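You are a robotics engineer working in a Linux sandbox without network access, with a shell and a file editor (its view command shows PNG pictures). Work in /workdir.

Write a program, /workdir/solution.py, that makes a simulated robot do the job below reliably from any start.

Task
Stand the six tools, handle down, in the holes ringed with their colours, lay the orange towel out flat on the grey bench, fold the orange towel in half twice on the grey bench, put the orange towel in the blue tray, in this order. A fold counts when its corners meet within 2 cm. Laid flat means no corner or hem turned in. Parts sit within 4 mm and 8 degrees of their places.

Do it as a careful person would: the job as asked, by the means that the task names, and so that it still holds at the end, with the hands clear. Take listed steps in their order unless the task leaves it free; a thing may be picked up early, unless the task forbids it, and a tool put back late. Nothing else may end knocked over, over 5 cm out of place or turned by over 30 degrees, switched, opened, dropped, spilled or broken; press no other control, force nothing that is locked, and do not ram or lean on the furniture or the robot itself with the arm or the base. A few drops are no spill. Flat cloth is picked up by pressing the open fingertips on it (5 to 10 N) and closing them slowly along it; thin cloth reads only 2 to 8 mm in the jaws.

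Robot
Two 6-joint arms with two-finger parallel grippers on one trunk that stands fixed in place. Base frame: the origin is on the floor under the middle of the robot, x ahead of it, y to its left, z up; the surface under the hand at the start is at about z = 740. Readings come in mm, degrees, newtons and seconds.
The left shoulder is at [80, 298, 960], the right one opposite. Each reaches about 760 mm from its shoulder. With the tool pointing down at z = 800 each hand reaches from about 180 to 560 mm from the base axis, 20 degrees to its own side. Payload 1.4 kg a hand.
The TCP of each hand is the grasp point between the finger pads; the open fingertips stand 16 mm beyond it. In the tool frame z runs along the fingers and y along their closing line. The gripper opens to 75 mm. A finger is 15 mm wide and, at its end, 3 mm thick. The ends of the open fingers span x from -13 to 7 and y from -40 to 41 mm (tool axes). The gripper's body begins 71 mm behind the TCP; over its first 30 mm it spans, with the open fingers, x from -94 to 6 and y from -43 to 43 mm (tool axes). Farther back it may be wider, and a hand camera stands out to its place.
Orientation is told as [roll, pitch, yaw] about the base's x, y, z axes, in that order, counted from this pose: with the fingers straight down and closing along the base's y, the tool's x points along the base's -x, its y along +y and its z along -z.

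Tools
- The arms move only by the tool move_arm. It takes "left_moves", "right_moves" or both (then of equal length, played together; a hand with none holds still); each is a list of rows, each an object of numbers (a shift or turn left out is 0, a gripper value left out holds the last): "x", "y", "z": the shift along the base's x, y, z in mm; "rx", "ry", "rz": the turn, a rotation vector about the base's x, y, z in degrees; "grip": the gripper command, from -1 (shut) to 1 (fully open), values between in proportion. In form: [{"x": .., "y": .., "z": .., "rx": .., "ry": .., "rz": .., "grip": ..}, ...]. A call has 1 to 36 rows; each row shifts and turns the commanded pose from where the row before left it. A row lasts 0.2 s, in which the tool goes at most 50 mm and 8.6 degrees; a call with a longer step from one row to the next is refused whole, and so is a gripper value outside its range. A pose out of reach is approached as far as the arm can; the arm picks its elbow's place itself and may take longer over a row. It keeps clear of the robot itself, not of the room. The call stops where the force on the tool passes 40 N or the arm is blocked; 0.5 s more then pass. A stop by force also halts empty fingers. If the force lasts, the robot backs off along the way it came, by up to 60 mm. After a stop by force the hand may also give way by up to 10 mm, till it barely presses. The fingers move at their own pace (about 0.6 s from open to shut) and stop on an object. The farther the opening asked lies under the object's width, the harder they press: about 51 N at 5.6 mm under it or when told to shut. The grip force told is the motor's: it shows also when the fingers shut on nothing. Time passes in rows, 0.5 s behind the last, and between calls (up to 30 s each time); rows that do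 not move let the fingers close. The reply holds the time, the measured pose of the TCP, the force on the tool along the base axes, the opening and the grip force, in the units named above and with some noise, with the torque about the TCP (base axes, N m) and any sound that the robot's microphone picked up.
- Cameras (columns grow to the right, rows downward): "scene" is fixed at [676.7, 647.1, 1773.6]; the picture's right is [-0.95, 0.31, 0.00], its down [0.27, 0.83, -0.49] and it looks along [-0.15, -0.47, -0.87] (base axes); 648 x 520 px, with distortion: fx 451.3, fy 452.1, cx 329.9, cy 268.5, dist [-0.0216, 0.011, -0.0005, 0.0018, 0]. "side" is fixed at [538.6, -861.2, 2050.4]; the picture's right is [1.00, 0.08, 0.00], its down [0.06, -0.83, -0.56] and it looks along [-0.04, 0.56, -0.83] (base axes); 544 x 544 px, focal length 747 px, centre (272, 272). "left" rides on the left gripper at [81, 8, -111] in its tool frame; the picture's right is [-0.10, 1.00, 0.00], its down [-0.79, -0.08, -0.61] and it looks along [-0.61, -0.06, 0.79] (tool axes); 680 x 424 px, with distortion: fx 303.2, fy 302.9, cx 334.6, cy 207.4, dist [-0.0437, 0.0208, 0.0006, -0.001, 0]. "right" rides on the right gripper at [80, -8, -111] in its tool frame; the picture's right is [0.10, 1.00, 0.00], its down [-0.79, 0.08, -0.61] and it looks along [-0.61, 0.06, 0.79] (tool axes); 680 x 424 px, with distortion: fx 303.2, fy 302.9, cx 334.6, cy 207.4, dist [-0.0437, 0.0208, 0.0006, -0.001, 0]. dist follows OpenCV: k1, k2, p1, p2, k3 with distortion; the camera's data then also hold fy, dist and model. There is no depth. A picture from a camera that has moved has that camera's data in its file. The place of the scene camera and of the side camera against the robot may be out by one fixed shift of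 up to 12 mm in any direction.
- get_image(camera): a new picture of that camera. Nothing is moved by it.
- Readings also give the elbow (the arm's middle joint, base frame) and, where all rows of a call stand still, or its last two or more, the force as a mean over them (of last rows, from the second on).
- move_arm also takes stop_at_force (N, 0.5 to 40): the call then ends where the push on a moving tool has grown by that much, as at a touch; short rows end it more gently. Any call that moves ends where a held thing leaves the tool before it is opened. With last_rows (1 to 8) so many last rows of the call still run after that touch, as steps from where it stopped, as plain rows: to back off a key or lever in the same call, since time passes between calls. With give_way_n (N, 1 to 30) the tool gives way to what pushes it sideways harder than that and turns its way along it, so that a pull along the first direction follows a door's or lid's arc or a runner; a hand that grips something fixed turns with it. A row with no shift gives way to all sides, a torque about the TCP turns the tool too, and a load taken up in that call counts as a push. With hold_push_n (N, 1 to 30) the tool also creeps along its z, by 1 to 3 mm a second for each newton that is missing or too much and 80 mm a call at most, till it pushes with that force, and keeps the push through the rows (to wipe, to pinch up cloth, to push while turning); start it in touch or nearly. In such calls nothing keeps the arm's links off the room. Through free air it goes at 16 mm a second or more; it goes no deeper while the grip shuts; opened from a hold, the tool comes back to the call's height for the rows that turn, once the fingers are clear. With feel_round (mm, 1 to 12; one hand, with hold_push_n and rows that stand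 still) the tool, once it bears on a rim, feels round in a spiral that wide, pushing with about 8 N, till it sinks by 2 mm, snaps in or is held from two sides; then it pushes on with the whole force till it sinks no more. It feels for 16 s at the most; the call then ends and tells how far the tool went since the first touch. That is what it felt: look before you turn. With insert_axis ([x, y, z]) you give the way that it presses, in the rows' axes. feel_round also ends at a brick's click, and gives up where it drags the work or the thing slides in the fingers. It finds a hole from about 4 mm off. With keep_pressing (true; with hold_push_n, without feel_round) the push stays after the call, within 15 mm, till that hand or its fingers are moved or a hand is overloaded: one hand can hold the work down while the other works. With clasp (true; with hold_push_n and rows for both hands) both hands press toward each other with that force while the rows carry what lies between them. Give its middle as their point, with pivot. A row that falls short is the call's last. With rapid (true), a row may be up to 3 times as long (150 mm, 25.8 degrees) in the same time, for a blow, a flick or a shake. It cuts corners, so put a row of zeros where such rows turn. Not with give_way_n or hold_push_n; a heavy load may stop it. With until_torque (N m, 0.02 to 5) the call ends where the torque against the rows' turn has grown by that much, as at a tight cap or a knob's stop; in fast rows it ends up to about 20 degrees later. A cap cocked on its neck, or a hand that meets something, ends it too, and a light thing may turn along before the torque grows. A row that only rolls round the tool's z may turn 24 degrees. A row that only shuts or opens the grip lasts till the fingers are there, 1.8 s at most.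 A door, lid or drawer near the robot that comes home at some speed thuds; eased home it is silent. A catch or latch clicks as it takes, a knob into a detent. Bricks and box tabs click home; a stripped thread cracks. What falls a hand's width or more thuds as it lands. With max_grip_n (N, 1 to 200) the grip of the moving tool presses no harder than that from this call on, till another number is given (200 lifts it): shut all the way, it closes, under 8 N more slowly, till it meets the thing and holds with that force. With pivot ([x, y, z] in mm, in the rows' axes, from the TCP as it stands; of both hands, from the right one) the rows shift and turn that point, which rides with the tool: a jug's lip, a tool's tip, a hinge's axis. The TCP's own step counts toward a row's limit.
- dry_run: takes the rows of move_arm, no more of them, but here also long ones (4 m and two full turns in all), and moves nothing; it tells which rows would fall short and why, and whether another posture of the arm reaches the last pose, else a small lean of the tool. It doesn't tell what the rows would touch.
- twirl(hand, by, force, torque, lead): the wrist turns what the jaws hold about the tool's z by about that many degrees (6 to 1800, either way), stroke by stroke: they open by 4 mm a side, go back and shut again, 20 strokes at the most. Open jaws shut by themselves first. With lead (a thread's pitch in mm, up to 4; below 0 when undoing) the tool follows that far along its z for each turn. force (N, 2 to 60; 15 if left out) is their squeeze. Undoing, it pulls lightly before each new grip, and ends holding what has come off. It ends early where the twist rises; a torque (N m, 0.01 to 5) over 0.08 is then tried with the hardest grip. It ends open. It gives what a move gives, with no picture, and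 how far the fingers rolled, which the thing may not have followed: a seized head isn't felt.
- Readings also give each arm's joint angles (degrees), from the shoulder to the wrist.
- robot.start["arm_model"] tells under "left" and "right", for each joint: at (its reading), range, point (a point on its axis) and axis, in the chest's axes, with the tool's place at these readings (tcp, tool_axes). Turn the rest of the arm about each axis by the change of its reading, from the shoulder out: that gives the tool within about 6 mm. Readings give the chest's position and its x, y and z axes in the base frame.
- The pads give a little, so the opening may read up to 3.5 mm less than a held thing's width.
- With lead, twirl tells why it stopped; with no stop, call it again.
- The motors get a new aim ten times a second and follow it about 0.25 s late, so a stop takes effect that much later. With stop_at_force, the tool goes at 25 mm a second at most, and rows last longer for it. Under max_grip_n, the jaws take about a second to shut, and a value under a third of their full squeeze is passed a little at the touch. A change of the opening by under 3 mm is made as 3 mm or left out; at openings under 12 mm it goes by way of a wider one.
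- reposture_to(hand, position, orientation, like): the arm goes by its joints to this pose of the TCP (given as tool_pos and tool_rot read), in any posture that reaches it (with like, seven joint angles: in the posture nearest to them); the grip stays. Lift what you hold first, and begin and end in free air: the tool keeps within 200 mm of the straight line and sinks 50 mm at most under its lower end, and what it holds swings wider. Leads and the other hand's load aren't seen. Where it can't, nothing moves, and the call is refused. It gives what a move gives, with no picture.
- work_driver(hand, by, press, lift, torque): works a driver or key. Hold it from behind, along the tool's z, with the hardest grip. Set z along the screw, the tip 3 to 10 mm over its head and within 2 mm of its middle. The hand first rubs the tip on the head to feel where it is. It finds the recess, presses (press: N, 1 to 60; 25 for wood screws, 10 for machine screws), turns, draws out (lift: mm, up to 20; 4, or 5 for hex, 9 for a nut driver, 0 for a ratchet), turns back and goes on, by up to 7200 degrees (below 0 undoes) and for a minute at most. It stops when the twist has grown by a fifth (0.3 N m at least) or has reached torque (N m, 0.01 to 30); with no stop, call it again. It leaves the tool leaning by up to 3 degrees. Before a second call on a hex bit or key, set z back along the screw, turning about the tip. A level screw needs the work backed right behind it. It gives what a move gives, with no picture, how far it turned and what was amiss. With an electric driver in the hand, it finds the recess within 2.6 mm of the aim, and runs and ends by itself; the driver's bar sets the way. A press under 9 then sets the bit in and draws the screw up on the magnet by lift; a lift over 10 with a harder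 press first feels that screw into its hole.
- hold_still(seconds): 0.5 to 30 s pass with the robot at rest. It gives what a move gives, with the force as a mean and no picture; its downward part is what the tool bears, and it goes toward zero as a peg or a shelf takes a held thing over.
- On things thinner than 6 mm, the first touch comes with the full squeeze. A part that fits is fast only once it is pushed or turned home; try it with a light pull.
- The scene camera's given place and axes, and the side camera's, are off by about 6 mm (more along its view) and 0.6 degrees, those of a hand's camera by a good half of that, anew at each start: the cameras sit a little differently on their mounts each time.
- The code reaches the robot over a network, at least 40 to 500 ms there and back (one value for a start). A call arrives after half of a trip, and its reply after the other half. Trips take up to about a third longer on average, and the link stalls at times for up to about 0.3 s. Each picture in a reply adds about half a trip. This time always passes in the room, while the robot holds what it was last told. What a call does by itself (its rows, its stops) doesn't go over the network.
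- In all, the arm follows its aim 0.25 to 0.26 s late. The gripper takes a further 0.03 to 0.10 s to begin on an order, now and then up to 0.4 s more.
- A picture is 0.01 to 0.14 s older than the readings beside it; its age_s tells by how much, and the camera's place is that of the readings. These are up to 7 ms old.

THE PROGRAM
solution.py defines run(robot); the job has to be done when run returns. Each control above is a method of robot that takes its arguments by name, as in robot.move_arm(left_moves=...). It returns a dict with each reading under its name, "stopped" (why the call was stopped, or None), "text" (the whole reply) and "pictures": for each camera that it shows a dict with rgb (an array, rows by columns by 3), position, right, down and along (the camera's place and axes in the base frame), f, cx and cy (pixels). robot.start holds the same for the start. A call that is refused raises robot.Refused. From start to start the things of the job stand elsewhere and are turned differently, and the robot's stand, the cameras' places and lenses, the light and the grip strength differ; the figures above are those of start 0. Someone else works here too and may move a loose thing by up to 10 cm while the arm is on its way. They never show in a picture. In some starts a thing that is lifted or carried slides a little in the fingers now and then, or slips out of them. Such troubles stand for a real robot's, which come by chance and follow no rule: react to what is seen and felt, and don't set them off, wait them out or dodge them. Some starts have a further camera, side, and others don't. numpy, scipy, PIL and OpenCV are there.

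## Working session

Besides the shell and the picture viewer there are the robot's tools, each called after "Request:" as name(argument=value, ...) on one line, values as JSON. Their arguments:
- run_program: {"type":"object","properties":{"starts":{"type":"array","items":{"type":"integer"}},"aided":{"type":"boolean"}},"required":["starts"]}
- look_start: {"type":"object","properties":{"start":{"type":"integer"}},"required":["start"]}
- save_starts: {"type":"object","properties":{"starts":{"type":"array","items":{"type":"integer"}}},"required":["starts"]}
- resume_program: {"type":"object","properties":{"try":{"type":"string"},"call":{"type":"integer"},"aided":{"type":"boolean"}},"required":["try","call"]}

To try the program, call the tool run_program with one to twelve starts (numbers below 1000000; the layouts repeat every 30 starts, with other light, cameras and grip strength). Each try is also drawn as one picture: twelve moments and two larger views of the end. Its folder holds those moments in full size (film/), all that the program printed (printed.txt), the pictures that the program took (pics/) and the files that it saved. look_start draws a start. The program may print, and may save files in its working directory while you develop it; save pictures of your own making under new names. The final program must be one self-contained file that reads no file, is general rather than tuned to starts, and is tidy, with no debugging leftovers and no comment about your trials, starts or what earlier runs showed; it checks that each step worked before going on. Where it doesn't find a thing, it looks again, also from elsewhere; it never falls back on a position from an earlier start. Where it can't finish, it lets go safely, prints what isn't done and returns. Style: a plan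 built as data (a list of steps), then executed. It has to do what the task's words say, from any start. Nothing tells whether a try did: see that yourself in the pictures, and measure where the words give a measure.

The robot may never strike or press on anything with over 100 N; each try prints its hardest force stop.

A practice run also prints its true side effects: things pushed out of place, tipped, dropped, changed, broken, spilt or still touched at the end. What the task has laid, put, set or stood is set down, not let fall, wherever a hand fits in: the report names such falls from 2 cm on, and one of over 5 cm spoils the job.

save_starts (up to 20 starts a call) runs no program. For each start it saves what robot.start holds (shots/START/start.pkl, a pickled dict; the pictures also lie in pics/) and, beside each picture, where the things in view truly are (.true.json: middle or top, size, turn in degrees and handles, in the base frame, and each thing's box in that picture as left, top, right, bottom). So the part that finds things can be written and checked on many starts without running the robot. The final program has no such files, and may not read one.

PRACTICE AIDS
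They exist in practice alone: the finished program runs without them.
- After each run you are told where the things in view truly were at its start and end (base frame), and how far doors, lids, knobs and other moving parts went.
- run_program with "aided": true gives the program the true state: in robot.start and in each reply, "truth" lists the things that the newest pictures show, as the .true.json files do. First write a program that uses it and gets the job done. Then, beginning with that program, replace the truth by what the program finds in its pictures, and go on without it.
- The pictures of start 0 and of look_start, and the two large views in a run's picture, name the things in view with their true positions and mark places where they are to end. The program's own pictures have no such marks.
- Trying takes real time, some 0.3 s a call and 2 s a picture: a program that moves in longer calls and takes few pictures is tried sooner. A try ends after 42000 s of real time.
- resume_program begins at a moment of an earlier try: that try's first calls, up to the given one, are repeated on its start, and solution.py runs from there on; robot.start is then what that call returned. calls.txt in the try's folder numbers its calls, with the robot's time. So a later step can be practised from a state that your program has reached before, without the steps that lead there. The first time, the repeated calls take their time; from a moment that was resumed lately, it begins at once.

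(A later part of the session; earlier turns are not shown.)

```bash
cd /workdir/dev; cat src/74_flatten.py src/68_finding.py
```

```text
# ---------------------------------------------------------------- laying the towel flat
# Hung by one corner, the towel shows the opposite one; held by both and trailed, it shows the other two.
# Held by a hem and trailed, it lays the opposite hem out clean. Places are given against the workplace.

EDGE_INSET = TIP_DEPTH / np.sqrt(2)
# Throws: how far out and how high the hands are, row by row. They swing the hanging towel out and drop it, so that its end cannot tuck under.
THROW_END = (168, 490), (202, 497), (278, 500), (320, 500), (318, 495), (280, 460), (247, 396), (220, 325), (197, 290)
THROW_FLAPS = (330, 290), (283, 275), (243, 252), (208, 220), (173, 187), (138, 155), (100, 120)
THROW_NEAR = (298, 422), (290, 431), (216, 427), (138, 434), (135, 435), (188, 371), (209, 297), (216, 236), (222, 213)
THROW_FAR = (180, 420), (235, 426), (320, 432), (375, 430), (375, 420), (345, 385), (310, 315), (275, 245), (230, 195), (195, 170)
HEM_SPAN = 250.0  # between hands that hold a short hem taut by its corners


def pick_up(scene, footprint, layered):
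    """Takes the towel by a tip or, if it is layered or that fails, by its upper layer; returns the hand that has it."""
    rig, middle = scene.rig, at_height(footprint.cells.mean(0), BENCH)
    ends = [footprint.end_toward(a) for a in range(0, 360, 45)] + footprint.tips()
    within = [Tip(end.point + 50 * along(end.inward), end.inward, SHAPELESS) for end in ends]
    for tips in [ends] * (not layered) + [within, [Tip(middle, a, SHAPELESS) for a in range(0, 360, 90)]]:
        options = [(tip_pose(scene, arm, tip)[0] + 400 * tip.flaw - 0.6 * length(tip.point - middle) + 60 * (arm is rig.left), arm, tip)
                   for tip in tips for arm in (rig.right, rig.left)]
        _, arm, tip = min(options, key=lambda option: option[0])
        try:
            take_tip(scene, arm, tip)
            return arm
        except Failure as failure:
            LOG('TROUBLE', failure, CORNERS())
            put_down(scene, [arm])
            travel(scene, {arm: rest_pose(arm)})
    raise Failure('neither hand gets hold of the towel')


def throw(scene, ways, rows):
    """Plays a throw; ways turns its rows into the hands' ways."""
    draw(scene, ways(rows[:1]), speed=110, rest=6)
    LOG('  hang', *[arm.width for arm in scene.rig.arms.values()], CORNERS())
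    t = _STATE['t']
    draw(scene, ways(rows[1:]), speed=None)
    LOG('  thrown', _STATE['t'] - t, len(rows), *[tips_of(arm.pose) - at_height(scene.workplace, BENCH) for arm in ways(rows)], CORNERS())


def side_by_side(scene, y, gap, inward, rows):
    """Both hands' ways through these distances and heights; the cloth runs from the right hand in the inward heading, and mirrored from the left."""
    return {arm: [((x, y + arm.side * gap / 2, height), -inward * arm.side) for x, height in rows] for arm in scene.rig.arms.values()}


def stretch(scene):
    """Lifts the towel with both hands and draws them apart until it is taut; returns how far apart they are then."""
    def span():
        return length(tips_of(scene.rig.left.pose) - tips_of(scene.rig.right.pose))

    draw(scene, side_by_side(scene, -25, np.clip(span(), 215, 380), 90, [(200, 200), (270, 300)]), rest=0)
    for gap in (285, 380, 470):
        if gap > span() + 30:
            draw(scene, side_by_side(scene, -25, gap, 90, [(270, 300)]), speed=70, rest=2)
            LOG('  stretch', gap, span(), *[x for arm in scene.rig.arms.values() for x in (arm.width, arm.force)], CORNERS())
            if span() < gap - 18:
                break
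    return span()


def trail(scene, arm):
    """Lets the towel hang from one hand and trails it on the bench; returns its end."""
    other, inward = scene.rig.other(arm), -40 * arm.side

    def ways(rows):
        return {arm: [(np.array([25, 170 * arm.side, height]) + out * along(inward), inward) for out, height in rows]}

    travel(scene, {other: rest_pose(other)}, rest=0)
    draw(scene, ways([(230, 250), (THROW_END[0][0], 440)]), speed=150, rest=0)
    throw(scene, ways, THROW_END)
    draw(scene, ways([(0, 190)]))
    views = overview(scene, [other])
    DUMP('trail', views)
    end = towel_footprint(views).end_toward(inward)
    LOG('  trail', tips_of(arm.pose), *end, length((end.point - tips_of(arm.pose))[:2]), CORNERS())
    return end


def take_diagonal(scene, footprint, layered):
    """Takes the towel by a tip, and then by its end, hand over hand, until they hold opposite corners; returns how far apart these are."""
    arm = pick_up(scene, footprint, layered)
    for _ in range(3):
        other = scene.rig.other(arm)
        take_tip(scene, other, trail(scene, arm))
        span = stretch(scene)
        if span > 385:
            return span
        let_go(scene, {arm: [np.array([0, -10 * arm.side, 0]), np.array([0, 50 * arm.side, 50])]}, 50)
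        arm = other
    raise Failure('the towel does not hang out')


def trade_corner(scene, span):
    """Trails the towel by its diagonal; the hand that is farther from the free corner then takes that one, which puts a short hem between the hands."""
    rig, middle = scene.rig, at_height((scene.workplace[0] + 240, 0), BENCH)
    throw(scene, partial(side_by_side, scene, -25, span - 8, 90), THROW_FLAPS)
    draw(scene, side_by_side(scene, -scene.workplace[1], span - 15, 90, [(25, 75)]), speed=110, rest=3)
    views = [look(scene, name) for name in [*SIDES, *rig.fixed]]
    DUMP('tips', views)
    footprint = towel_footprint(views)
    tips = [tip for tip in footprint.tips() if length(tip.point - middle) < 170] + [footprint.end_toward(0, middle)]
    tip = min(tips, key=lambda tip: 400 * tip.flaw - tip.point[0])
    arm = max(rig.arms.values(), key=lambda arm: length(tips_of(arm.pose) - tip.point))
    LOG('  flaps', arm.name, [(t.point[:2].astype(int).tolist(), round(float(t.flaw), 2)) for t in tips], CORNERS())
    put_down(scene, [arm])
    take_tip(scene, arm, tip)


def near_hem(scene, footprint):
    """The left and the right tip of a short hem that lies toward the robot and in reach, or None."""
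    rig, found = scene.rig, []
    tips = [tip for tip in footprint.tips() if tip.flaw < 0.4] + [footprint.end_toward(a) for a in (135, -135)]
    for left in tips:
        for right in tips:
            span, run = length(left.point - right.point), heading(right.point - left.point)
            angles = wrap(np.array([left.inward - run, run + 180 - right.inward]))
            if 235 < span < 325 and abs(wrap(run + 90)) < 40 and abs(angles - 45).max() < 40:
                cost = max(tip_pose(scene, rig.left, left)[0], tip_pose(scene, rig.right, right)[0])
                LOG('  hem', left.point, right.point, span, angles, left.flaw, right.flaw, cost, footprint.area)
                found += [(left.flaw + right.flaw + (abs(span - 292) + abs(angles - 45).sum()) / 100, left, right)] * bool(cost < 150)
    return min(found, key=lambda hem: hem[0])[1:] if found and footprint.area > 0.55 * TOWEL_LENGTH * TOWEL_WIDTH else None


def lay_near(scene, inward):
    """Throws the towel toward the robot by the held hem, so that the other hem lies clean and near."""
    ways = partial(side_by_side, scene, -25, HEM_SPAN, inward)
    draw(scene, ways([(230, 200), (THROW_NEAR[0][0], 380)]), rest=0)
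    throw(scene, ways, THROW_NEAR)
    draw(scene, ways([(335, 190), (335, 35)]))
    LOG('  AWAY', 2, scene.workplace, CORNERS())
    let_go(scene, dict.fromkeys(scene.rig.arms.values(), [8 * UP, 110 * UP]), 50)


def lay_far(scene):
    """Throws the towel out by the held hem, and draws it flat toward the robot."""
    ways = partial(side_by_side, scene, -4, HEM_SPAN, 20)
    draw(scene, ways([(171, 200), (THROW_FAR[0][0], 380)]), rest=0)
    throw(scene, ways, THROW_FAR)
    draw(scene, side_by_side(scene, -4, HEM_SPAN, 45, [(EDGE_INSET + 55, 45), (EDGE_INSET, 10)]), speed=90, rest=2)
    LOG('  TOWARD', 3, scene.workplace, CORNERS())
    let_go(scene, {arm: [np.array([-3, 3 * arm.side, 6]), np.array([-12, 12 * arm.side, 70])] for arm in scene.rig.arms.values()}, 40)


def smooth(scene):
    """Strokes that end of the spread towel outward which is farther from where it should lie."""
    rig, corners = scene.rig, scene.towel
    shifts = rectangle(scene.workplace + [TOWEL_LENGTH / 2 - 2, 0], 0, (TOWEL_LENGTH / 2 + 8, TOWEL_WIDTH / 2 + 2)) - corners
    shifts[:, 0] = [min(shifts[0, 0], -3), min(shifts[1, 0], -3), max(shifts[2, 0], 3), max(shifts[3, 0], 3)]
    strokes = {}
    for arm, k in zip((rig.left, rig.right), max(([0, 1], [3, 2]), key=lambda end: length(shifts[end]).max())):
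        inward, across = unit(corners[3 - k] - corners[k]), unit(corners[k ^ 1] - corners[k])
        points, shift = corners[k] + 35 * across + np.outer(np.arange(40, 200, 5), inward), shifts[k] * min(1, 65 / length(shifts[k]))
        point = points[(length(points + shift - arm_base(arm.side)[:2]) < SLIDE_REACH).argmax()]
        ends = [at_height(p, BENCH + LAYER) for p in (point, point + shift)]
        R = free_pose(scene, arm, max(ends, key=lambda p: length(p - arm_base(arm.side))), hand_axes(heading(ends[0] - arm_base(arm.side)) - 35 * arm.side), 0)[1]
        strokes[arm] = [(p, R) for p in ends]
    LOG('  SMOOTH', 'near' if k == 1 else 'far', *[x[0][:2] for s in strokes.values() for x in s], CORNERS())
    slide(scene, strokes)


def lies_flat(scene, views):
    """Whether the towel lies flat, and on the workplace."""
    return lies_as(FLAT, scene, views) and length(scene.towel[:2].mean(0) - scene.workplace) < 35 and abs(frame_yaw(scene.towel)) < 6


def lay_flat(scene):
    """Spreads the towel out on the workplace, whatever state it is in.

    A spread towel is smoothed and a near hem is thrown out; if that does not do, the towel is turned end for end, and at last taken up anew."""
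    arms, hems, strokes = list(scene.rig.arms.values()), 0, 0
    for _ in range(30):
        views = make_room(scene)
        if lies_flat(scene, views):
            return
        LOG('UNFLAT', REPORT())
        if _STATE['t'] > VAR.get('until', 1e9): break
        footprint = towel_footprint(views)
        strokes = strokes + 1 if strokes < 4 and lies_as(SPREAD, scene, views) and length(scene.towel[:2].mean(0) - scene.workplace) < 90 else 0
        try:
            if strokes:
                smooth(scene)
                continue
            hem = near_hem(scene, footprint) if hems < 7 else None
            hems = hems + 1 if hem else 0
            if not hem:
                scene.pickups += 1
                layered = scene.pickups % 3 != 1 and footprint.area < 0.62 * TOWEL_LENGTH * TOWEL_WIDTH
                trade_corner(scene, take_diagonal(scene, footprint, layered))
                lay_near(scene, 160)
            elif all([take_tip(scene, arm, tip) for arm, tip in zip(arms, hem)]) and hems % 4:
                lay_far(scene)
            else:
                lay_near(scene, 20)
        except Failure as failure:
            print('Taking the towel up again: %s.' % failure)
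            LOG('TROUBLE', failure, CORNERS())
            put_down(scene, arms)
    raise Failure('it does not come to lie flat')


# ---------------------------------------------------------------- finding the towel and the tray

WHOLE_BENCH = (130, -640), (900, 480)
Tip = namedtuple('Tip', 'point inward flaw')
ROUNDED, SHAPELESS = 0.8, 1.0  # the flaws of a mere end of the outline, and of a place within it
BALL = np.vstack([box_corners(-np.ones(3), np.ones(3)) * 0.66, 1.15 * np.eye(3), -1.15 * np.eye(3)])


def disc(radius):
    return cv2.getStructuringElement(cv2.MORPH_ELLIPSE, (2 * int(radius) + 1,) * 2)


def grown(mask, radius):
    return cv2.dilate(mask.astype(np.uint8), disc(radius)) > 0


def largest_patch(mask):
    count, labels, stats, _ = cv2.connectedComponentsWithStats(mask.astype(np.uint8))
    return labels == 1 + stats[1:, cv2.CC_STAT_AREA].argmax() if count > 1 else mask


def over_area(view, low, high):
    """The pixels whose rays come down on this part of the bench."""
    height, width = view.free.shape
    ground = view.on_level(4.0 * np.stack(np.meshgrid(np.arange(width // 4), np.arange(height // 4)), -1) + 2, BENCH)[..., :2]
    inside = ((ground > low) & (ground < high)).all(-1)
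    return (cv2.resize(inside.astype(np.uint8), (width, height), interpolation=cv2.INTER_NEAREST) > 0) & (view.free > 0)


def patches_like(core, amount, least, floor, alike, area):
    """The patches that reach into the area and have the least share of the core's amount of colour, against what lies around the core."""
    if core.sum() < 120:
        return np.zeros_like(core)
    full, around = np.median(amount[core]), max(np.percentile(amount[grown(core, 20) & ~grown(core, 4)], 35), floor)
    mask = (amount > around + least * (full - around)) & alike
    mask = cv2.morphologyEx(cv2.morphologyEx(mask.astype(np.uint8), cv2.MORPH_OPEN, disc(1)), cv2.MORPH_CLOSE, disc(2))
    count, labels = cv2.connectedComponents(mask)
    strong = np.bincount(labels[area & (amount > 0.7 * full)], minlength=count)
    return (strong[labels] > 25 + 0.03 * np.bincount(labels.ravel())[labels]) & (mask > 0)


def mark_things(view):
    """Notes in the view which pixels show the towel and which the tray."""
    red, green, blue = cv2.GaussianBlur(view.rgb.astype(np.float32), (0, 0), 0.7).transpose(2, 0, 1)
    warmth, redness = (red - blue) / (red + green + blue + 15), (red - green) / (red - blue + 1e-3)
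    area = over_area(view, (190, -420), (820, 330))
    core = largest_patch(~grown(~(area & (warmth > 0.27) & (red > 45) & (abs(redness - 0.66) < 0.13)), 2))
    shade = np.median(redness[core]) if core.any() else 0
    view.towel = patches_like(core, warmth, 0.36, -0.03, (redness > shade - 0.11) & (redness < shade + 0.32), area)
    area = over_area(view, WHOLE_BENCH[0], (900, 100))
    view.tray = patches_like(largest_patch(area & (warmth < -0.13) & (abs(redness - 0.45) < 0.25)), -warmth, 0.28, -0.08, abs(redness - 0.45) < 0.5, area)


def look(scene, name):
    """A view with the towel and the tray marked in it, and all but the tray that may stand before them hidden."""
    view = scene.rig.look(name)
    beside_fingers = view.free > 0
    middle, half = np.array(PLATFORM)
    parts = [box_corners((-60, y, 793), (middle[0] + half[0] + 6, y + 110, 868)) for y in range(-440, 440, 110)]
    for arm in scene.rig.arms.values():
        centres, radii = body_of(arm.side, arm.pose, arm.width)
        balls = [centre + (radius + 8) * BALL for centre, radius in zip([arm_base(arm.side), *centres[:9]], [50, *radii[:9]])]
        parts += [np.vstack(pair) for pair in zip(balls, balls[1:])]
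        if arm.name != name:
            hand = gripper_parts(arm.width) + [box_corners((-30, -10, -190), (90, 10, -125))]
            parts += [(arm.pose[0] + part[:, None] @ arm.pose[1].T + 7 * BALL).reshape(-1, 3) for part in hand]
    view.hide(parts)
    mark_things(view)
    view.hide([scene.stand.to_base(box_corners((STAND_X - 15, -100, 0), (STAND_X + 15, 100, STAND_TOP + TOOL_LENGTH - HOLE_DEPTH + 5)))])
    board = view.covered_by([scene.board.to_base(box_corners((-175, -115, 0), (175, 115, BOARD_TOP + 2))),
                             scene.board.to_base(box_corners((-174, -85, 0), (100, 85, 42))),
                             scene.stand.to_base(box_corners((STAND_X - 32, -109, 0), (STAND_X + 32, 109, STAND_TOP + 3)))])
    view.free[board & ~view.covered_by([scene.board.to_base(board_outline(5))])] = 0
    # the fingers and the board shine orange beside the towel, so only a wide patch on the board counts
    wide = cv2.morphologyEx(view.towel.astype(np.uint8), cv2.MORPH_OPEN, disc(min(22 * view.focal[0] / length(view.pose[0] - scene.board.pose[0]), 30)))
    view.towel &= beside_fingers & (~board | (wide > 0))
    return view


def overview(scene, arms):
    """Views from the fixed cameras, and from these hands raised at their own sides."""
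    middle = at_height(scene.workplace + [190, 0], BENCH)
    goals = {}
    for arm in arms:
        R = hand_axes(-62 * arm.side, 3)
        goals[arm] = middle - 500 * R @ unit([-0.54, 0, 0.84]) - R @ arm.mount()[0], R
    travel(scene, goals, dict.fromkeys(arms, FULL_OPENING), rest=4)
    return [look(scene, name) for name in [arm.name for arm in arms] + list(scene.rig.fixed)]


def rim_of(view, mask, other):
    """Pixel places on the mask's outline where nothing else stands before it."""
    contours = cv2.findContours(mask.astype(np.uint8), cv2.RETR_EXTERNAL, cv2.CHAIN_APPROX_NONE)[0]
    uv = np.vstack([np.zeros((0, 2), int)] + [contour[::2, 0] for contour in contours])
    clear = cv2.erode(((view.free > 0) & ~other).astype(np.uint8), disc(3), borderValue=0)
    return uv[clear[uv[:, 1], uv[:, 0]] > 0] + 0.5


def rectangle(middle, yaw, half):
    """Corners, counter-clockwise from the one that is near and left at yaw 0."""
    return middle[:2] + np.array([[-1, 1], [-1, -1], [1, -1], [1, 1]]) * half @ rz(yaw)[:2, :2].T


def frame_yaw(corners):
    """The heading of a rectangle's sides, within a quarter turn of the base's x."""
    return wrap(heading(corners[2] + corners[3] - corners[0] - corners[1]), 180)


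def sizes_of(corners):
    """The lengths of the near, right, far and left side."""
    return length(np.roll(corners, -1, 0) - corners)


def outside_sides(corners, points):
    """How far each point lies outside each side of a convex outline."""
    sides = unit(np.roll(corners, -1, 0) - corners)
    normals = sides[:, ::-1] * [1, -1]
    return points[..., :2] @ normals.T - (corners * normals).sum(1)


def fit_slab(rims, corners, heights, firmness):
    """Fits the four corners of a slab that lies on the bench to its rims, given as pairs of a view and pixel places.

    heights gives its height at each side, and firmness how well it keeps its shape.
    Also tells what length of each side was seen, and how much of the rims near it agrees."""
    grounds = [np.vstack([view.on_level(uv, BENCH + z)[:, :2] for view, uv in rims if len(uv)] + [np.zeros((0, 2))]) for z in (1, 31)]
    first = corners - corners.mean(0)

    def misses(corners):
        low, high = (outside_sides(corners, ground) for ground in grounds)
        return np.minimum(low, low + (high - low) * (np.array(heights) - 1) / 30)

    def misfit(x, near, scale, guess):
        corners = x[3:].reshape(4, 2) + x[:2] + first @ rz(x[2])[:2, :2].T
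        miss = misses(corners)[near].max(1) / scale
        return np.concatenate([np.sign(miss) * np.sqrt(np.log1p(miss ** 2)), (x[:3] - guess) / [25, 25, 8], x[3:] * firmness])

    x = np.concatenate([corners.mean(0), np.zeros(9)])
    guess = x[:3].copy()
    for scale in (10, 4, 2):
        near = abs(misses(corners).max(1)) < 4 * scale
        x = least_squares(misfit, x, args=(near, scale, guess), max_nfev=20).x
        corners = x[3:].reshape(4, 2) + x[:2] + first @ rz(x[2])[:2, :2].T
    miss = misses(corners)
    agree = abs(miss.max(1)) < 6
    seen = [8.0 * len(np.unique(grounds[0][agree & (miss.argmax(1) == k)] @ unit(corners[(k + 1) % 4] - corners[k]) // 8)) for k in range(4)]
    return corners, np.array(seen), agree.sum() / max((abs(miss.max(1)) < 45).sum(), 1)


def creases_in(view):
    """The pixels of the towel at which its shading changes sharply: at ridges, and at hems that lie on it."""
    inner = cv2.erode((view.towel & (view.free > 0)).astype(np.uint8), disc(3), borderValue=0).astype(np.float32)
    level = np.log(view.rgb.astype(np.float32).sum(2) + 10)
    fine, coarse = (cv2.GaussianBlur(level * inner, (0, 0), s) / (cv2.GaussianBlur(inner, (0, 0), s) + 1e-6) for s in (1.5, 4.5))
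    return abs(fine - coarse) * inner > 0.06


class Footprint:
    """Where on a level the views show a thing, and where they show that there is none of it.

    Unknown things may stand before the fixed cameras, so these count only where no hand sees the bench."""

    def __init__(self, views, masks, z):
        self.plan = plan = Plan(*WHOLE_BENCH, 2.0)
        shown, self.bare, self.creased, settled = np.zeros((4, *plan.shape), bool)
        for view, mask in sorted(zip(views, masks), key=lambda pair: pair[0].name not in SIDES):
            here = plan.lay(view, mask.astype(np.float32), z) > 0.5
            clear = plan.lay(view, view.free * ~grown(view.towel & ~mask, 2), z) > 0.99
            shown |= here
            if view.name in SIDES:
                self.creased |= plan.lay(view, creases_in(view).astype(np.float32), z) > 0.5
                self.bare |= clear & ~here
                settled |= clear
            else:
                self.bare |= clear & ~here & ~settled
        covered = shown & ~self.bare
        self.covered = covered & largest_patch(grown(cv2.erode(covered.astype(np.uint8), disc(3)), 11))
        self.cells = plan.xy[self.covered]
        self.area = len(self.cells) * plan.cell ** 2

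    def creased_within(self, corners, margin):
        """The creased area that lies more than the margin inside an outline."""
        return (outside_sides(corners, self.plan.xy[self.creased]).max(1) < -margin).sum() * self.plan.cell ** 2

    def lack_at(self, corners):
        """How far each corner lies out on the bare bench."""
        return cdist(corners, self.plan.xy[~self.bare]).min(1)

    def end_toward(self, outward, near=None):
        """The middle of the outline's end in a heading, as a tip; near restricts it to the surroundings of a point."""
        cells = self.cells if near is None else self.cells[length(self.cells - near[:2]) < 130]
        if len(cells) < 100:
            raise Failure('the towel is not in view')
        out = cells @ along(outward)[:2]
        middle = cells[out > out.max() - 14].mean(0)
        point = cells[(length(cells - middle) - 0.9 * out).argmin()]
        return Tip(at_height(point, BENCH), heading(cells[length(cells - point) < 40].mean(0) - point), ROUNDED)

    def tip_near(self, point, within):
        return min((tip for tip in self.tips() if length(tip.point - point) < within), key=lambda tip: length(tip.point - point), default=None)

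    def box(self):
        """The least rectangle about the thing, or None."""
        if len(self.cells) < 1000:
            return None
        middle, size, yaw = cv2.minAreaRect(self.cells.astype(np.float32))
        return rectangle(np.array(middle), wrap(yaw, 90), np.array(size if abs(wrap(yaw, 180)) < 45 else size[::-1]) / 2)

    def tips(self):
        """The outline's tips, each as its place, the heading into the cloth, and how unlike a free square corner it is."""
        plan, rim = self.plan, self.covered & grown(self.bare, 1)
        filled = self.covered + 0.5 * (~self.covered & ~self.bare)
        near, far = (cv2.filter2D(filled, -1, disc(r / plan.cell) / disc(r / plan.cell).sum()) for r in (20, 46))
        share = np.where(rim, near + far, 9) / 2
        found = []
        while share.min() < 0.41 and len(found) < 8:
            cell = np.unravel_index(share.argmin(), share.shape)
            away = plan.xy - plan.xy[cell]
            distance = length(away)
            share[distance < 36] = 9
            tip = self.covered & (distance < 44)
            flaw = abs(near[cell] - 0.27) + abs(far[cell] - 0.26) + 0.4 * self.creased[tip].mean()
            if tip.sum() > 0.09 * (distance < 44).sum():
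                found.append(Tip(at_height(plan.xy[cell], BENCH), heading(away[tip].mean(0)), flaw))
        return found


def towel_footprint(views, z=BENCH + 4):
    return Footprint(views, [view.towel for view in views], z)


def fit_towel(views, corners, heights, firmness=0.1):
    return fit_slab([(view, rim_of(view, view.towel, view.tray)) for view in views if view.name in SIDES], corners, heights, firmness)


def fit_tray(scene, views):
    """Takes the tray's place from the views if they show it; tells whether they do."""
    rims = [(view, rim_of(view, view.tray, view.towel)) for view in views]
    guesses = [(scene.tray.pose[0], scene.tray.yaw)] if scene.tray else []
    box = Footprint(views, [view.tray for view in views], BENCH + TRAY_TOP / 2).box()
    if box is not None:
        guesses += [(box.mean(0), heading(box[3] - box[0]) + quarter) for quarter in (0, 90)]
    for middle, yaw in guesses:
        corners, seen, share = fit_slab(rims, rectangle(middle, yaw, TRAY_HALF), [TRAY_TOP] * 4, 0.6)
        LOG('   tray', ''.join(view.name[0] for view in views), corners.mean(0), heading(corners[3] - corners[0]), seen, share)
        if share > 0.65 and seen[::2].sum() > 70 and seen[1::2].sum() > 70:
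            scene.tray = Tray(level_pose(corners.mean(0), frame_yaw(corners)))
            return True
    return False
```

```bash
cd /workdir/dev; cat src/50_survey.py
```

```text
# ---------------------------------------------------------------- what stands on the bench

PLATFORM = (0, 0, 828), (168, 435, 35)  # middle and half size of the slab that the arms stand on
TRAY_HALF, TRAY_WALL, TRAY_TOP, TRAY_FLOOR = np.array([150.0, 120.0]), 6.0, 30.0, 4.0


def box_gap(points, centre, half):
    outside = abs(points - centre) - half
    return length(np.maximum(outside, 0)) + np.minimum(outside.max(-1), 0)


def tool_gap(points, handle):
    end, axis = handle
    s = np.clip((points - end) @ axis, 0, TOOL_LENGTH)
    return length(points - end - np.outer(s, axis)) - np.where(s > HANDLE_LENGTH + 15, HEAD_RADIUS, HANDLE_RADIUS)


def level_pose(xy, yaw):
    return at_height(xy, BENCH), rz(yaw)


class Fixture:
    """A rigid thing with a frame of its own, which pictures of its edges keep up to date."""
    middle = np.zeros(3)

    def __init__(self, pose):
        self.pose = pose

    @property
    def yaw(self):
        return heading(self.pose[1][:, 0])

    def to_base(self, points):
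        return self.pose[0] + np.asarray(points, float) @ self.pose[1].T

    def to_local(self, points):
        return (np.asarray(points, float) - self.pose[0]) @ self.pose[1]

    def placed(self, pose):
        return chain(self.pose, pose)

    def anchor(self, view, guesses=()):
        """The thing's frame as the view shows it, or None; it is sought where it was and at the guessed frames."""
        trials = [(self.pose, 3.0, 0.5, (6, 4, 3, 2)), (self.pose, 4.0, 0.5, (16, 10, 6, 4, 3, 2))]
        trials += [(guess, 12.0, 1.5, (12, 8, 5, 3, 2)) for guess in guesses]
        best = (None, None, 0, 0.0)
        for frame, shift, twist, reaches in trials:
            fit = fit_camera(view, chain(undo(frame), view.pose), np.repeat([shift, twist], 3), self.edges, reaches)
            best = max(best, fit, key=lambda f: f[2])
            if best[3] > 0.85:
                break
        pose, _, agree, share = best
        frame = chain(view.pose, undo(pose)) if agree >= 22 and share > 0.5 else None
        LOG('   anchor', type(self).__name__, view.name, agree, share, frame and frame[0] + frame[1] @ self.middle - self.to_base(self.middle))
        if frame and agree >= 50:
            R = rz(heading(frame[1][:, 0]))
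            self.pose = frame[0] + (frame[1] - R) @ self.middle, R
        return frame


class Board(Fixture):
    """The board: which tool belongs in which notch, and where the tools lie that do not stand yet."""

    def __init__(self, pose, notches):
        super().__init__(pose)
        self.notches = notches
        self.lying = {colour: self.in_notch(colour) for colour in COLOURS}

    def in_notch(self, colour):
        return np.array([NOTCH_X[self.notches[colour]], HANDLE_END_Y, NOTCH_Z]), np.array([0.0, -1.0, 0.0])

    def edges(self, eye):
        return board_edges(eye, self.lying)

    def gap(self, points, but=None):
        points = self.to_local(points)
        return np.min([box_gap(points, (0, 0, 0), (*BOARD_HALF, BOARD_TOP))] + [box_gap(points, (-40, y, 0), (130, 4, RAIL_TOP)) for y in RAIL_Y]
                      + [tool_gap(points, handle) for colour, handle in self.lying.items() if colour != but], axis=0)


class Stand(Fixture):
    """The stand, in the frame that the board has while the stand is at its place on it."""
    middle = np.array([STAND_X, 0.0, STAND_TOP])

    def __init__(self, pose, rings):
        super().__init__(pose)
        self.rings, self.filled = rings, set()

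    def hole(self, colour):
        return hole_place(self.rings[colour])

    def in_hole(self, colour):
        return self.hole(colour) - HOLE_DEPTH * UP, UP

    def edges(self, eye):
        return stand_edges(eye, self.rings)

    def gap(self, points):
        points = self.to_local(points)
        return np.min([box_gap(points, (STAND_X, 0, 0), (*STAND_HALF, STAND_TOP))] + [tool_gap(points, self.in_hole(c)) for c in self.filled], axis=0)


class Tray(Fixture):
    """The tray, in a frame on the bench under its middle, x along its length."""

    @property
    def corners(self):
        return rectangle(self.pose[0], self.yaw, TRAY_HALF)

    def gap(self, points):
        points = self.to_local(points)
        wall = abs(box_gap(points[:, :2], 0, TRAY_HALF - TRAY_WALL / 2)) - TRAY_WALL / 2
        return np.maximum(wall, points[:, 2] - TRAY_TOP)


class Scene:
    """The robot and all that is known about the bench."""

    def __init__(self, robot):
        self.rig = Rig(robot)
        self.board = self.stand = self.tray = None
        self.workplace = np.array([260.0, 0.0])  # the middle of the flat towel's near hem
        self.tray_moved = np.zeros(3)  # the shift and turn that the robot has given the tray
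        self.towel = None  # its corners, while it lies flat or folded
        self.pickups = 0  # how often it was taken up as a heap
        self.holds = {}  # for each hand with cloth, its axes while the cloth runs from it along the base's x

    def gap(self, points, but=None):
        """How far each point is from the rigid things on the bench."""
        return np.min([self.board.gap(points, but)] + [thing.gap(points) for thing in (self.stand, self.tray) if thing and thing is not but], axis=0)

    def clearance(self, points, but=None):
        """The least distance of these points from the bench and the rigid things on it."""
        return min(points[:, 2].min() - BENCH, self.gap(points, but).min())

    def room(self, arm, pose, opening, other=None, but=None):
        """The least distance of an arm from the things, the robot and the other arm; the fingertips may touch the bench."""
        centres, radii = body_of(arm.side, pose, opening)
        gaps = np.minimum(self.gap(centres, but), box_gap(centres, *PLATFORM))
        behind_tips = (centres - pose[0]) @ pose[1][:, 2] < -20
        room = min((gaps - radii).min(), centres[behind_tips, 2].min() - BENCH)
        if other is not None:
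            others, sizes = body_of(-arm.side, other, 45)
            apart = cdist(centres, others) - radii[:, None] - sizes
            room = min(room, apart.min() - 6, apart[1:4].min() - 20, apart[:, 1:4].min() - 20)
        return room


# ---------------------------------------------------------------- finding the board and calibrating on it

def viewing_pose(arm, target, distance, yaw, roll=0.0):
    """A hand pose that shows the target in the free upper half of the picture, as nearly from above as the arm allows."""
    for lean in range(0, 70, 4):
        R = hand_axes(yaw, lean, roll)
        pose = target - distance * R @ unit([-0.43, 0, 0.9]) - R @ arm.mount()[0], R
        if arm.slack(pose) > 6 and pose[0][0] > 200 and pose[0][2] > BENCH + 120:
            return pose
    return None


def sight_board(view, board, stand):
    """The camera's pose against the untouched board from this picture alone, with its information matrix, or None."""
    marks = {c: np.array([end + s * axis for s in np.linspace(8, HANDLE_LENGTH - 8, 8)] + [stand.hole(c) + 10 * along(a) for a in range(0, 360, 60)])
             for c, (end, axis) in board.lying.items() if c != 'black'}
    pose = align_colours(view, chain(undo(board.pose), view.pose), marks)
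    for spread, reaches in (((10.0, 1.5), (8, 5, 3) if view.name in SIDES else (4, 3)), ((30.0, 4.0), (3, 2))):
        pose, information, agree, share = fit_camera(view, pose, np.repeat(spread, 3), lambda eye: np.hstack([board.edges(eye), stand.edges(eye)]), reaches)
    LOG('  sight', view.name, agree, share)
    return (pose, information) if agree > 70 and share > 0.7 else None


def calibrate(rig, place, sightings, fingertips):
    """Fits the board's place, the arms' errors and the fixed cameras to all sightings of the board at once."""
    names = list(rig.arms) + list(rig.fixed)
    spreads = [ARM_ERROR_SPREAD if name in rig.arms else np.repeat([6.0, 0.5], 3) for name in names]
    cuts = np.cumsum([3] + [len(s) for s in spreads])[:-1]
    floor = np.diag(np.repeat([0.7, 0.15], 3) ** 2)
    weights = [np.linalg.cholesky(np.linalg.inv(3 * np.linalg.inv(information) + floor)).T for _, _, information in sightings]

    def misfit(x):
        place, *errors = np.split(x, cuts)
        errors, trial = dict(zip(names, errors)), undo(level_pose(place, place[2]))
        out = [x[3:] / np.concatenate(spreads)]
        for (view, seen, _), weight in zip(sightings, weights):
            e = errors[view.name]
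            if view.name in rig.arms:
                arm = rig.arms[view.name]
                pose = chain(trial, arm.camera(forward(arm.side, arm.true_joints(*view.joints, e)), e))
            else:
                pose = chain(trial, nudged(view.pose, e))
            out.append(weight @ np.append(pose[0] - seen[0], turn_of(pose[1] @ seen[1].T)))
        for view, tips in fingertips:
            out.append((view.project(FINGERTIPS, rig.arms[view.name].mount(errors[view.name])) - tips).ravel() / 0.8)
        return np.concatenate(out)

    solved = least_squares(misfit, np.append(place, np.zeros(sum(map(len, spreads)))), loss='soft_l1', f_scale=2.0, max_nfev=25)
    misses = length(solved.fun[len(solved.x) - 3:][:6 * len(sightings)].reshape(-1, 6))
    if misses.max() > 8 and len(sightings) > 6:
        return calibrate(rig, place, [s for s, miss in zip(sightings, misses) if miss < misses.max()], fingertips)
    place, *errors = np.split(solved.x, cuts)
    return level_pose(place, place[2]), dict(zip(names, errors)), solved.fun


def rest_pose(arm):
    """Raised at its own side, out of the cameras' and the other arm's way."""
    return np.array([260.0, 400.0 * arm.side, 1020.0]), hand_axes(25 * arm.side, 20)


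def look_at(rig, arm, target, distance, swerve=0.0):
    """A picture of the target from above by this hand, or None if it is out of the arm's range."""
    pose = viewing_pose(arm, target, distance, heading(target - arm_base(arm.side)) + swerve)
    if pose is None:
        return None
    rig.move({arm: [raised(arm.pose, max(pose[0][2] - arm.pose[0][2], 0)), (at_height(pose[0], max(pose[0][2], BENCH + 215)), pose[1])]}, straight=False, rest=4)
    return rig.look(arm.name)


def withdraw(rig):
    """Raises both hands and takes them to their rest."""
    rig.move({arm: [raised(arm.pose, max(BENCH + 215 - arm.pose[0][2], 0))] for arm in rig.arms.values()}, rest=0)
    rig.move({arm: [rest_pose(arm)] for arm in rig.arms.values()}, straight=False, rest=3)


# Looks at the board by each hand: the place along it, the distance, the hand's heading and its roll.
SURVEY_SHOTS = {'left': ((-20, 330, 0, 0), (20, 260, -45, 10), (60, 250, 30, -12), (-60, 260, 85, 0), (10, 250, 70, -25), (0, 280, 110, 15)),
                'right': ((-20, 430, 55, 0), (30, 380, 25, 20), (0, 380, 95, -10), (-30, 420, 75, 15), (0, 400, 45, -15), (20, 330, 65, 5))}


def locate_board(rig):
    """The rough frame of the board, from the fixed cameras and, if need be, from several places of the left hand."""
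    views = [rig.look(name) for name in list(rig.fixed) + ['left']]
    for xy in ((430, 280), (430, 80), (560, 400), None):
        place, yaw, score = max((search_board(view) for view in views), key=lambda found: found[2])
        if score > 0.45 or xy is None and score > 0.3:
            return level_pose(place, yaw), views
        views += [view for view in [xy and look_at(rig, rig.left, at_height(xy, BENCH), 400)] if view]
    raise Failure('the tool board is not in view')


def survey(scene):
    """Finds the board, reads its colours, looks at it from several sides with each hand, and calibrates."""
    rig = scene.rig
    rig.move({arm: [rest_pose(arm)] for arm in rig.arms.values()}, straight=False, openings=dict.fromkeys(rig.arms.values(), FULL_OPENING), rest=3)
    for attempt in range(3):
        frame, views = locate_board(rig)
        for arm in (rig.right, rig.left):
            for x, distance, yaw, roll in SURVEY_SHOTS[arm.name]:
                pose = viewing_pose(arm, frame[0] + frame[1] @ [x, 0, NOTCH_Z], distance - 25 * attempt, yaw + 7 * attempt, roll)
                if pose is not None:
                    rig.move({arm: [pose]}, straight=False, rest=4)
                    views.append(rig.look(arm.name))
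            if arm is rig.right:
                rig.move({arm: [rest_pose(arm)]}, straight=False)
        if learn_from(scene, views) or attempt == 2 and scene.board:
            return
        withdraw(rig)
    raise Failure('the tool board cannot be made out')


def learn_from(scene, views):
    """Reads the colours' order and calibrates; tells whether each hand saw the board often enough."""
    rig = scene.rig
    found = [(view, *search_board(view)) for view in views if view.name == 'left']
    place = np.median([(*xy, yaw) for _, xy, yaw, _ in found], axis=0)
    amounts = sum(score * (length(xy - place[:2]) < 25) * read_colours(view, xy, yaw) for view, xy, yaw, score in found)
    board, stand = Board(level_pose(place, place[2]), assign_colours(amounts[:, :6])), Stand(None, assign_colours(amounts[:, 6:]))
    sightings = [(view, *seen) for view in views for seen in [sight_board(view, board, stand)] if seen]
    counts = [sum(view.name == name for view, _, _ in sightings) for name in SIDES]
    if counts[0] < 2:
        return False
    fingertips = []
    for arm in rig.arms.values():
        own = [view for view in views if view.name == arm.name]
        tips = find_fingertips(own) if len(own) > 3 else None
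        if tips is not None and length(tips - own[0].project(FINGERTIPS, arm.given_mount)).max() < 30:
            fingertips.append((own[0], tips))
    board.pose, errors, fun = calibrate(rig, place, sightings, fingertips)
    stand.pose, scene.board, scene.stand = board.pose, board, stand
    for name, error in errors.items():
        if name in rig.arms:
            rig.arms[name].errors = error
        else:
            rig.fixed[name] = nudged(rig.fixed[name], error)
    LOG('survey', len(views), ''.join(v.name[0] for v, _, _ in sightings), len(fingertips), board.pose[0], board.yaw, 'cost', (fun ** 2).sum(), len(fun), errors)
    return min(counts) >= 3
```

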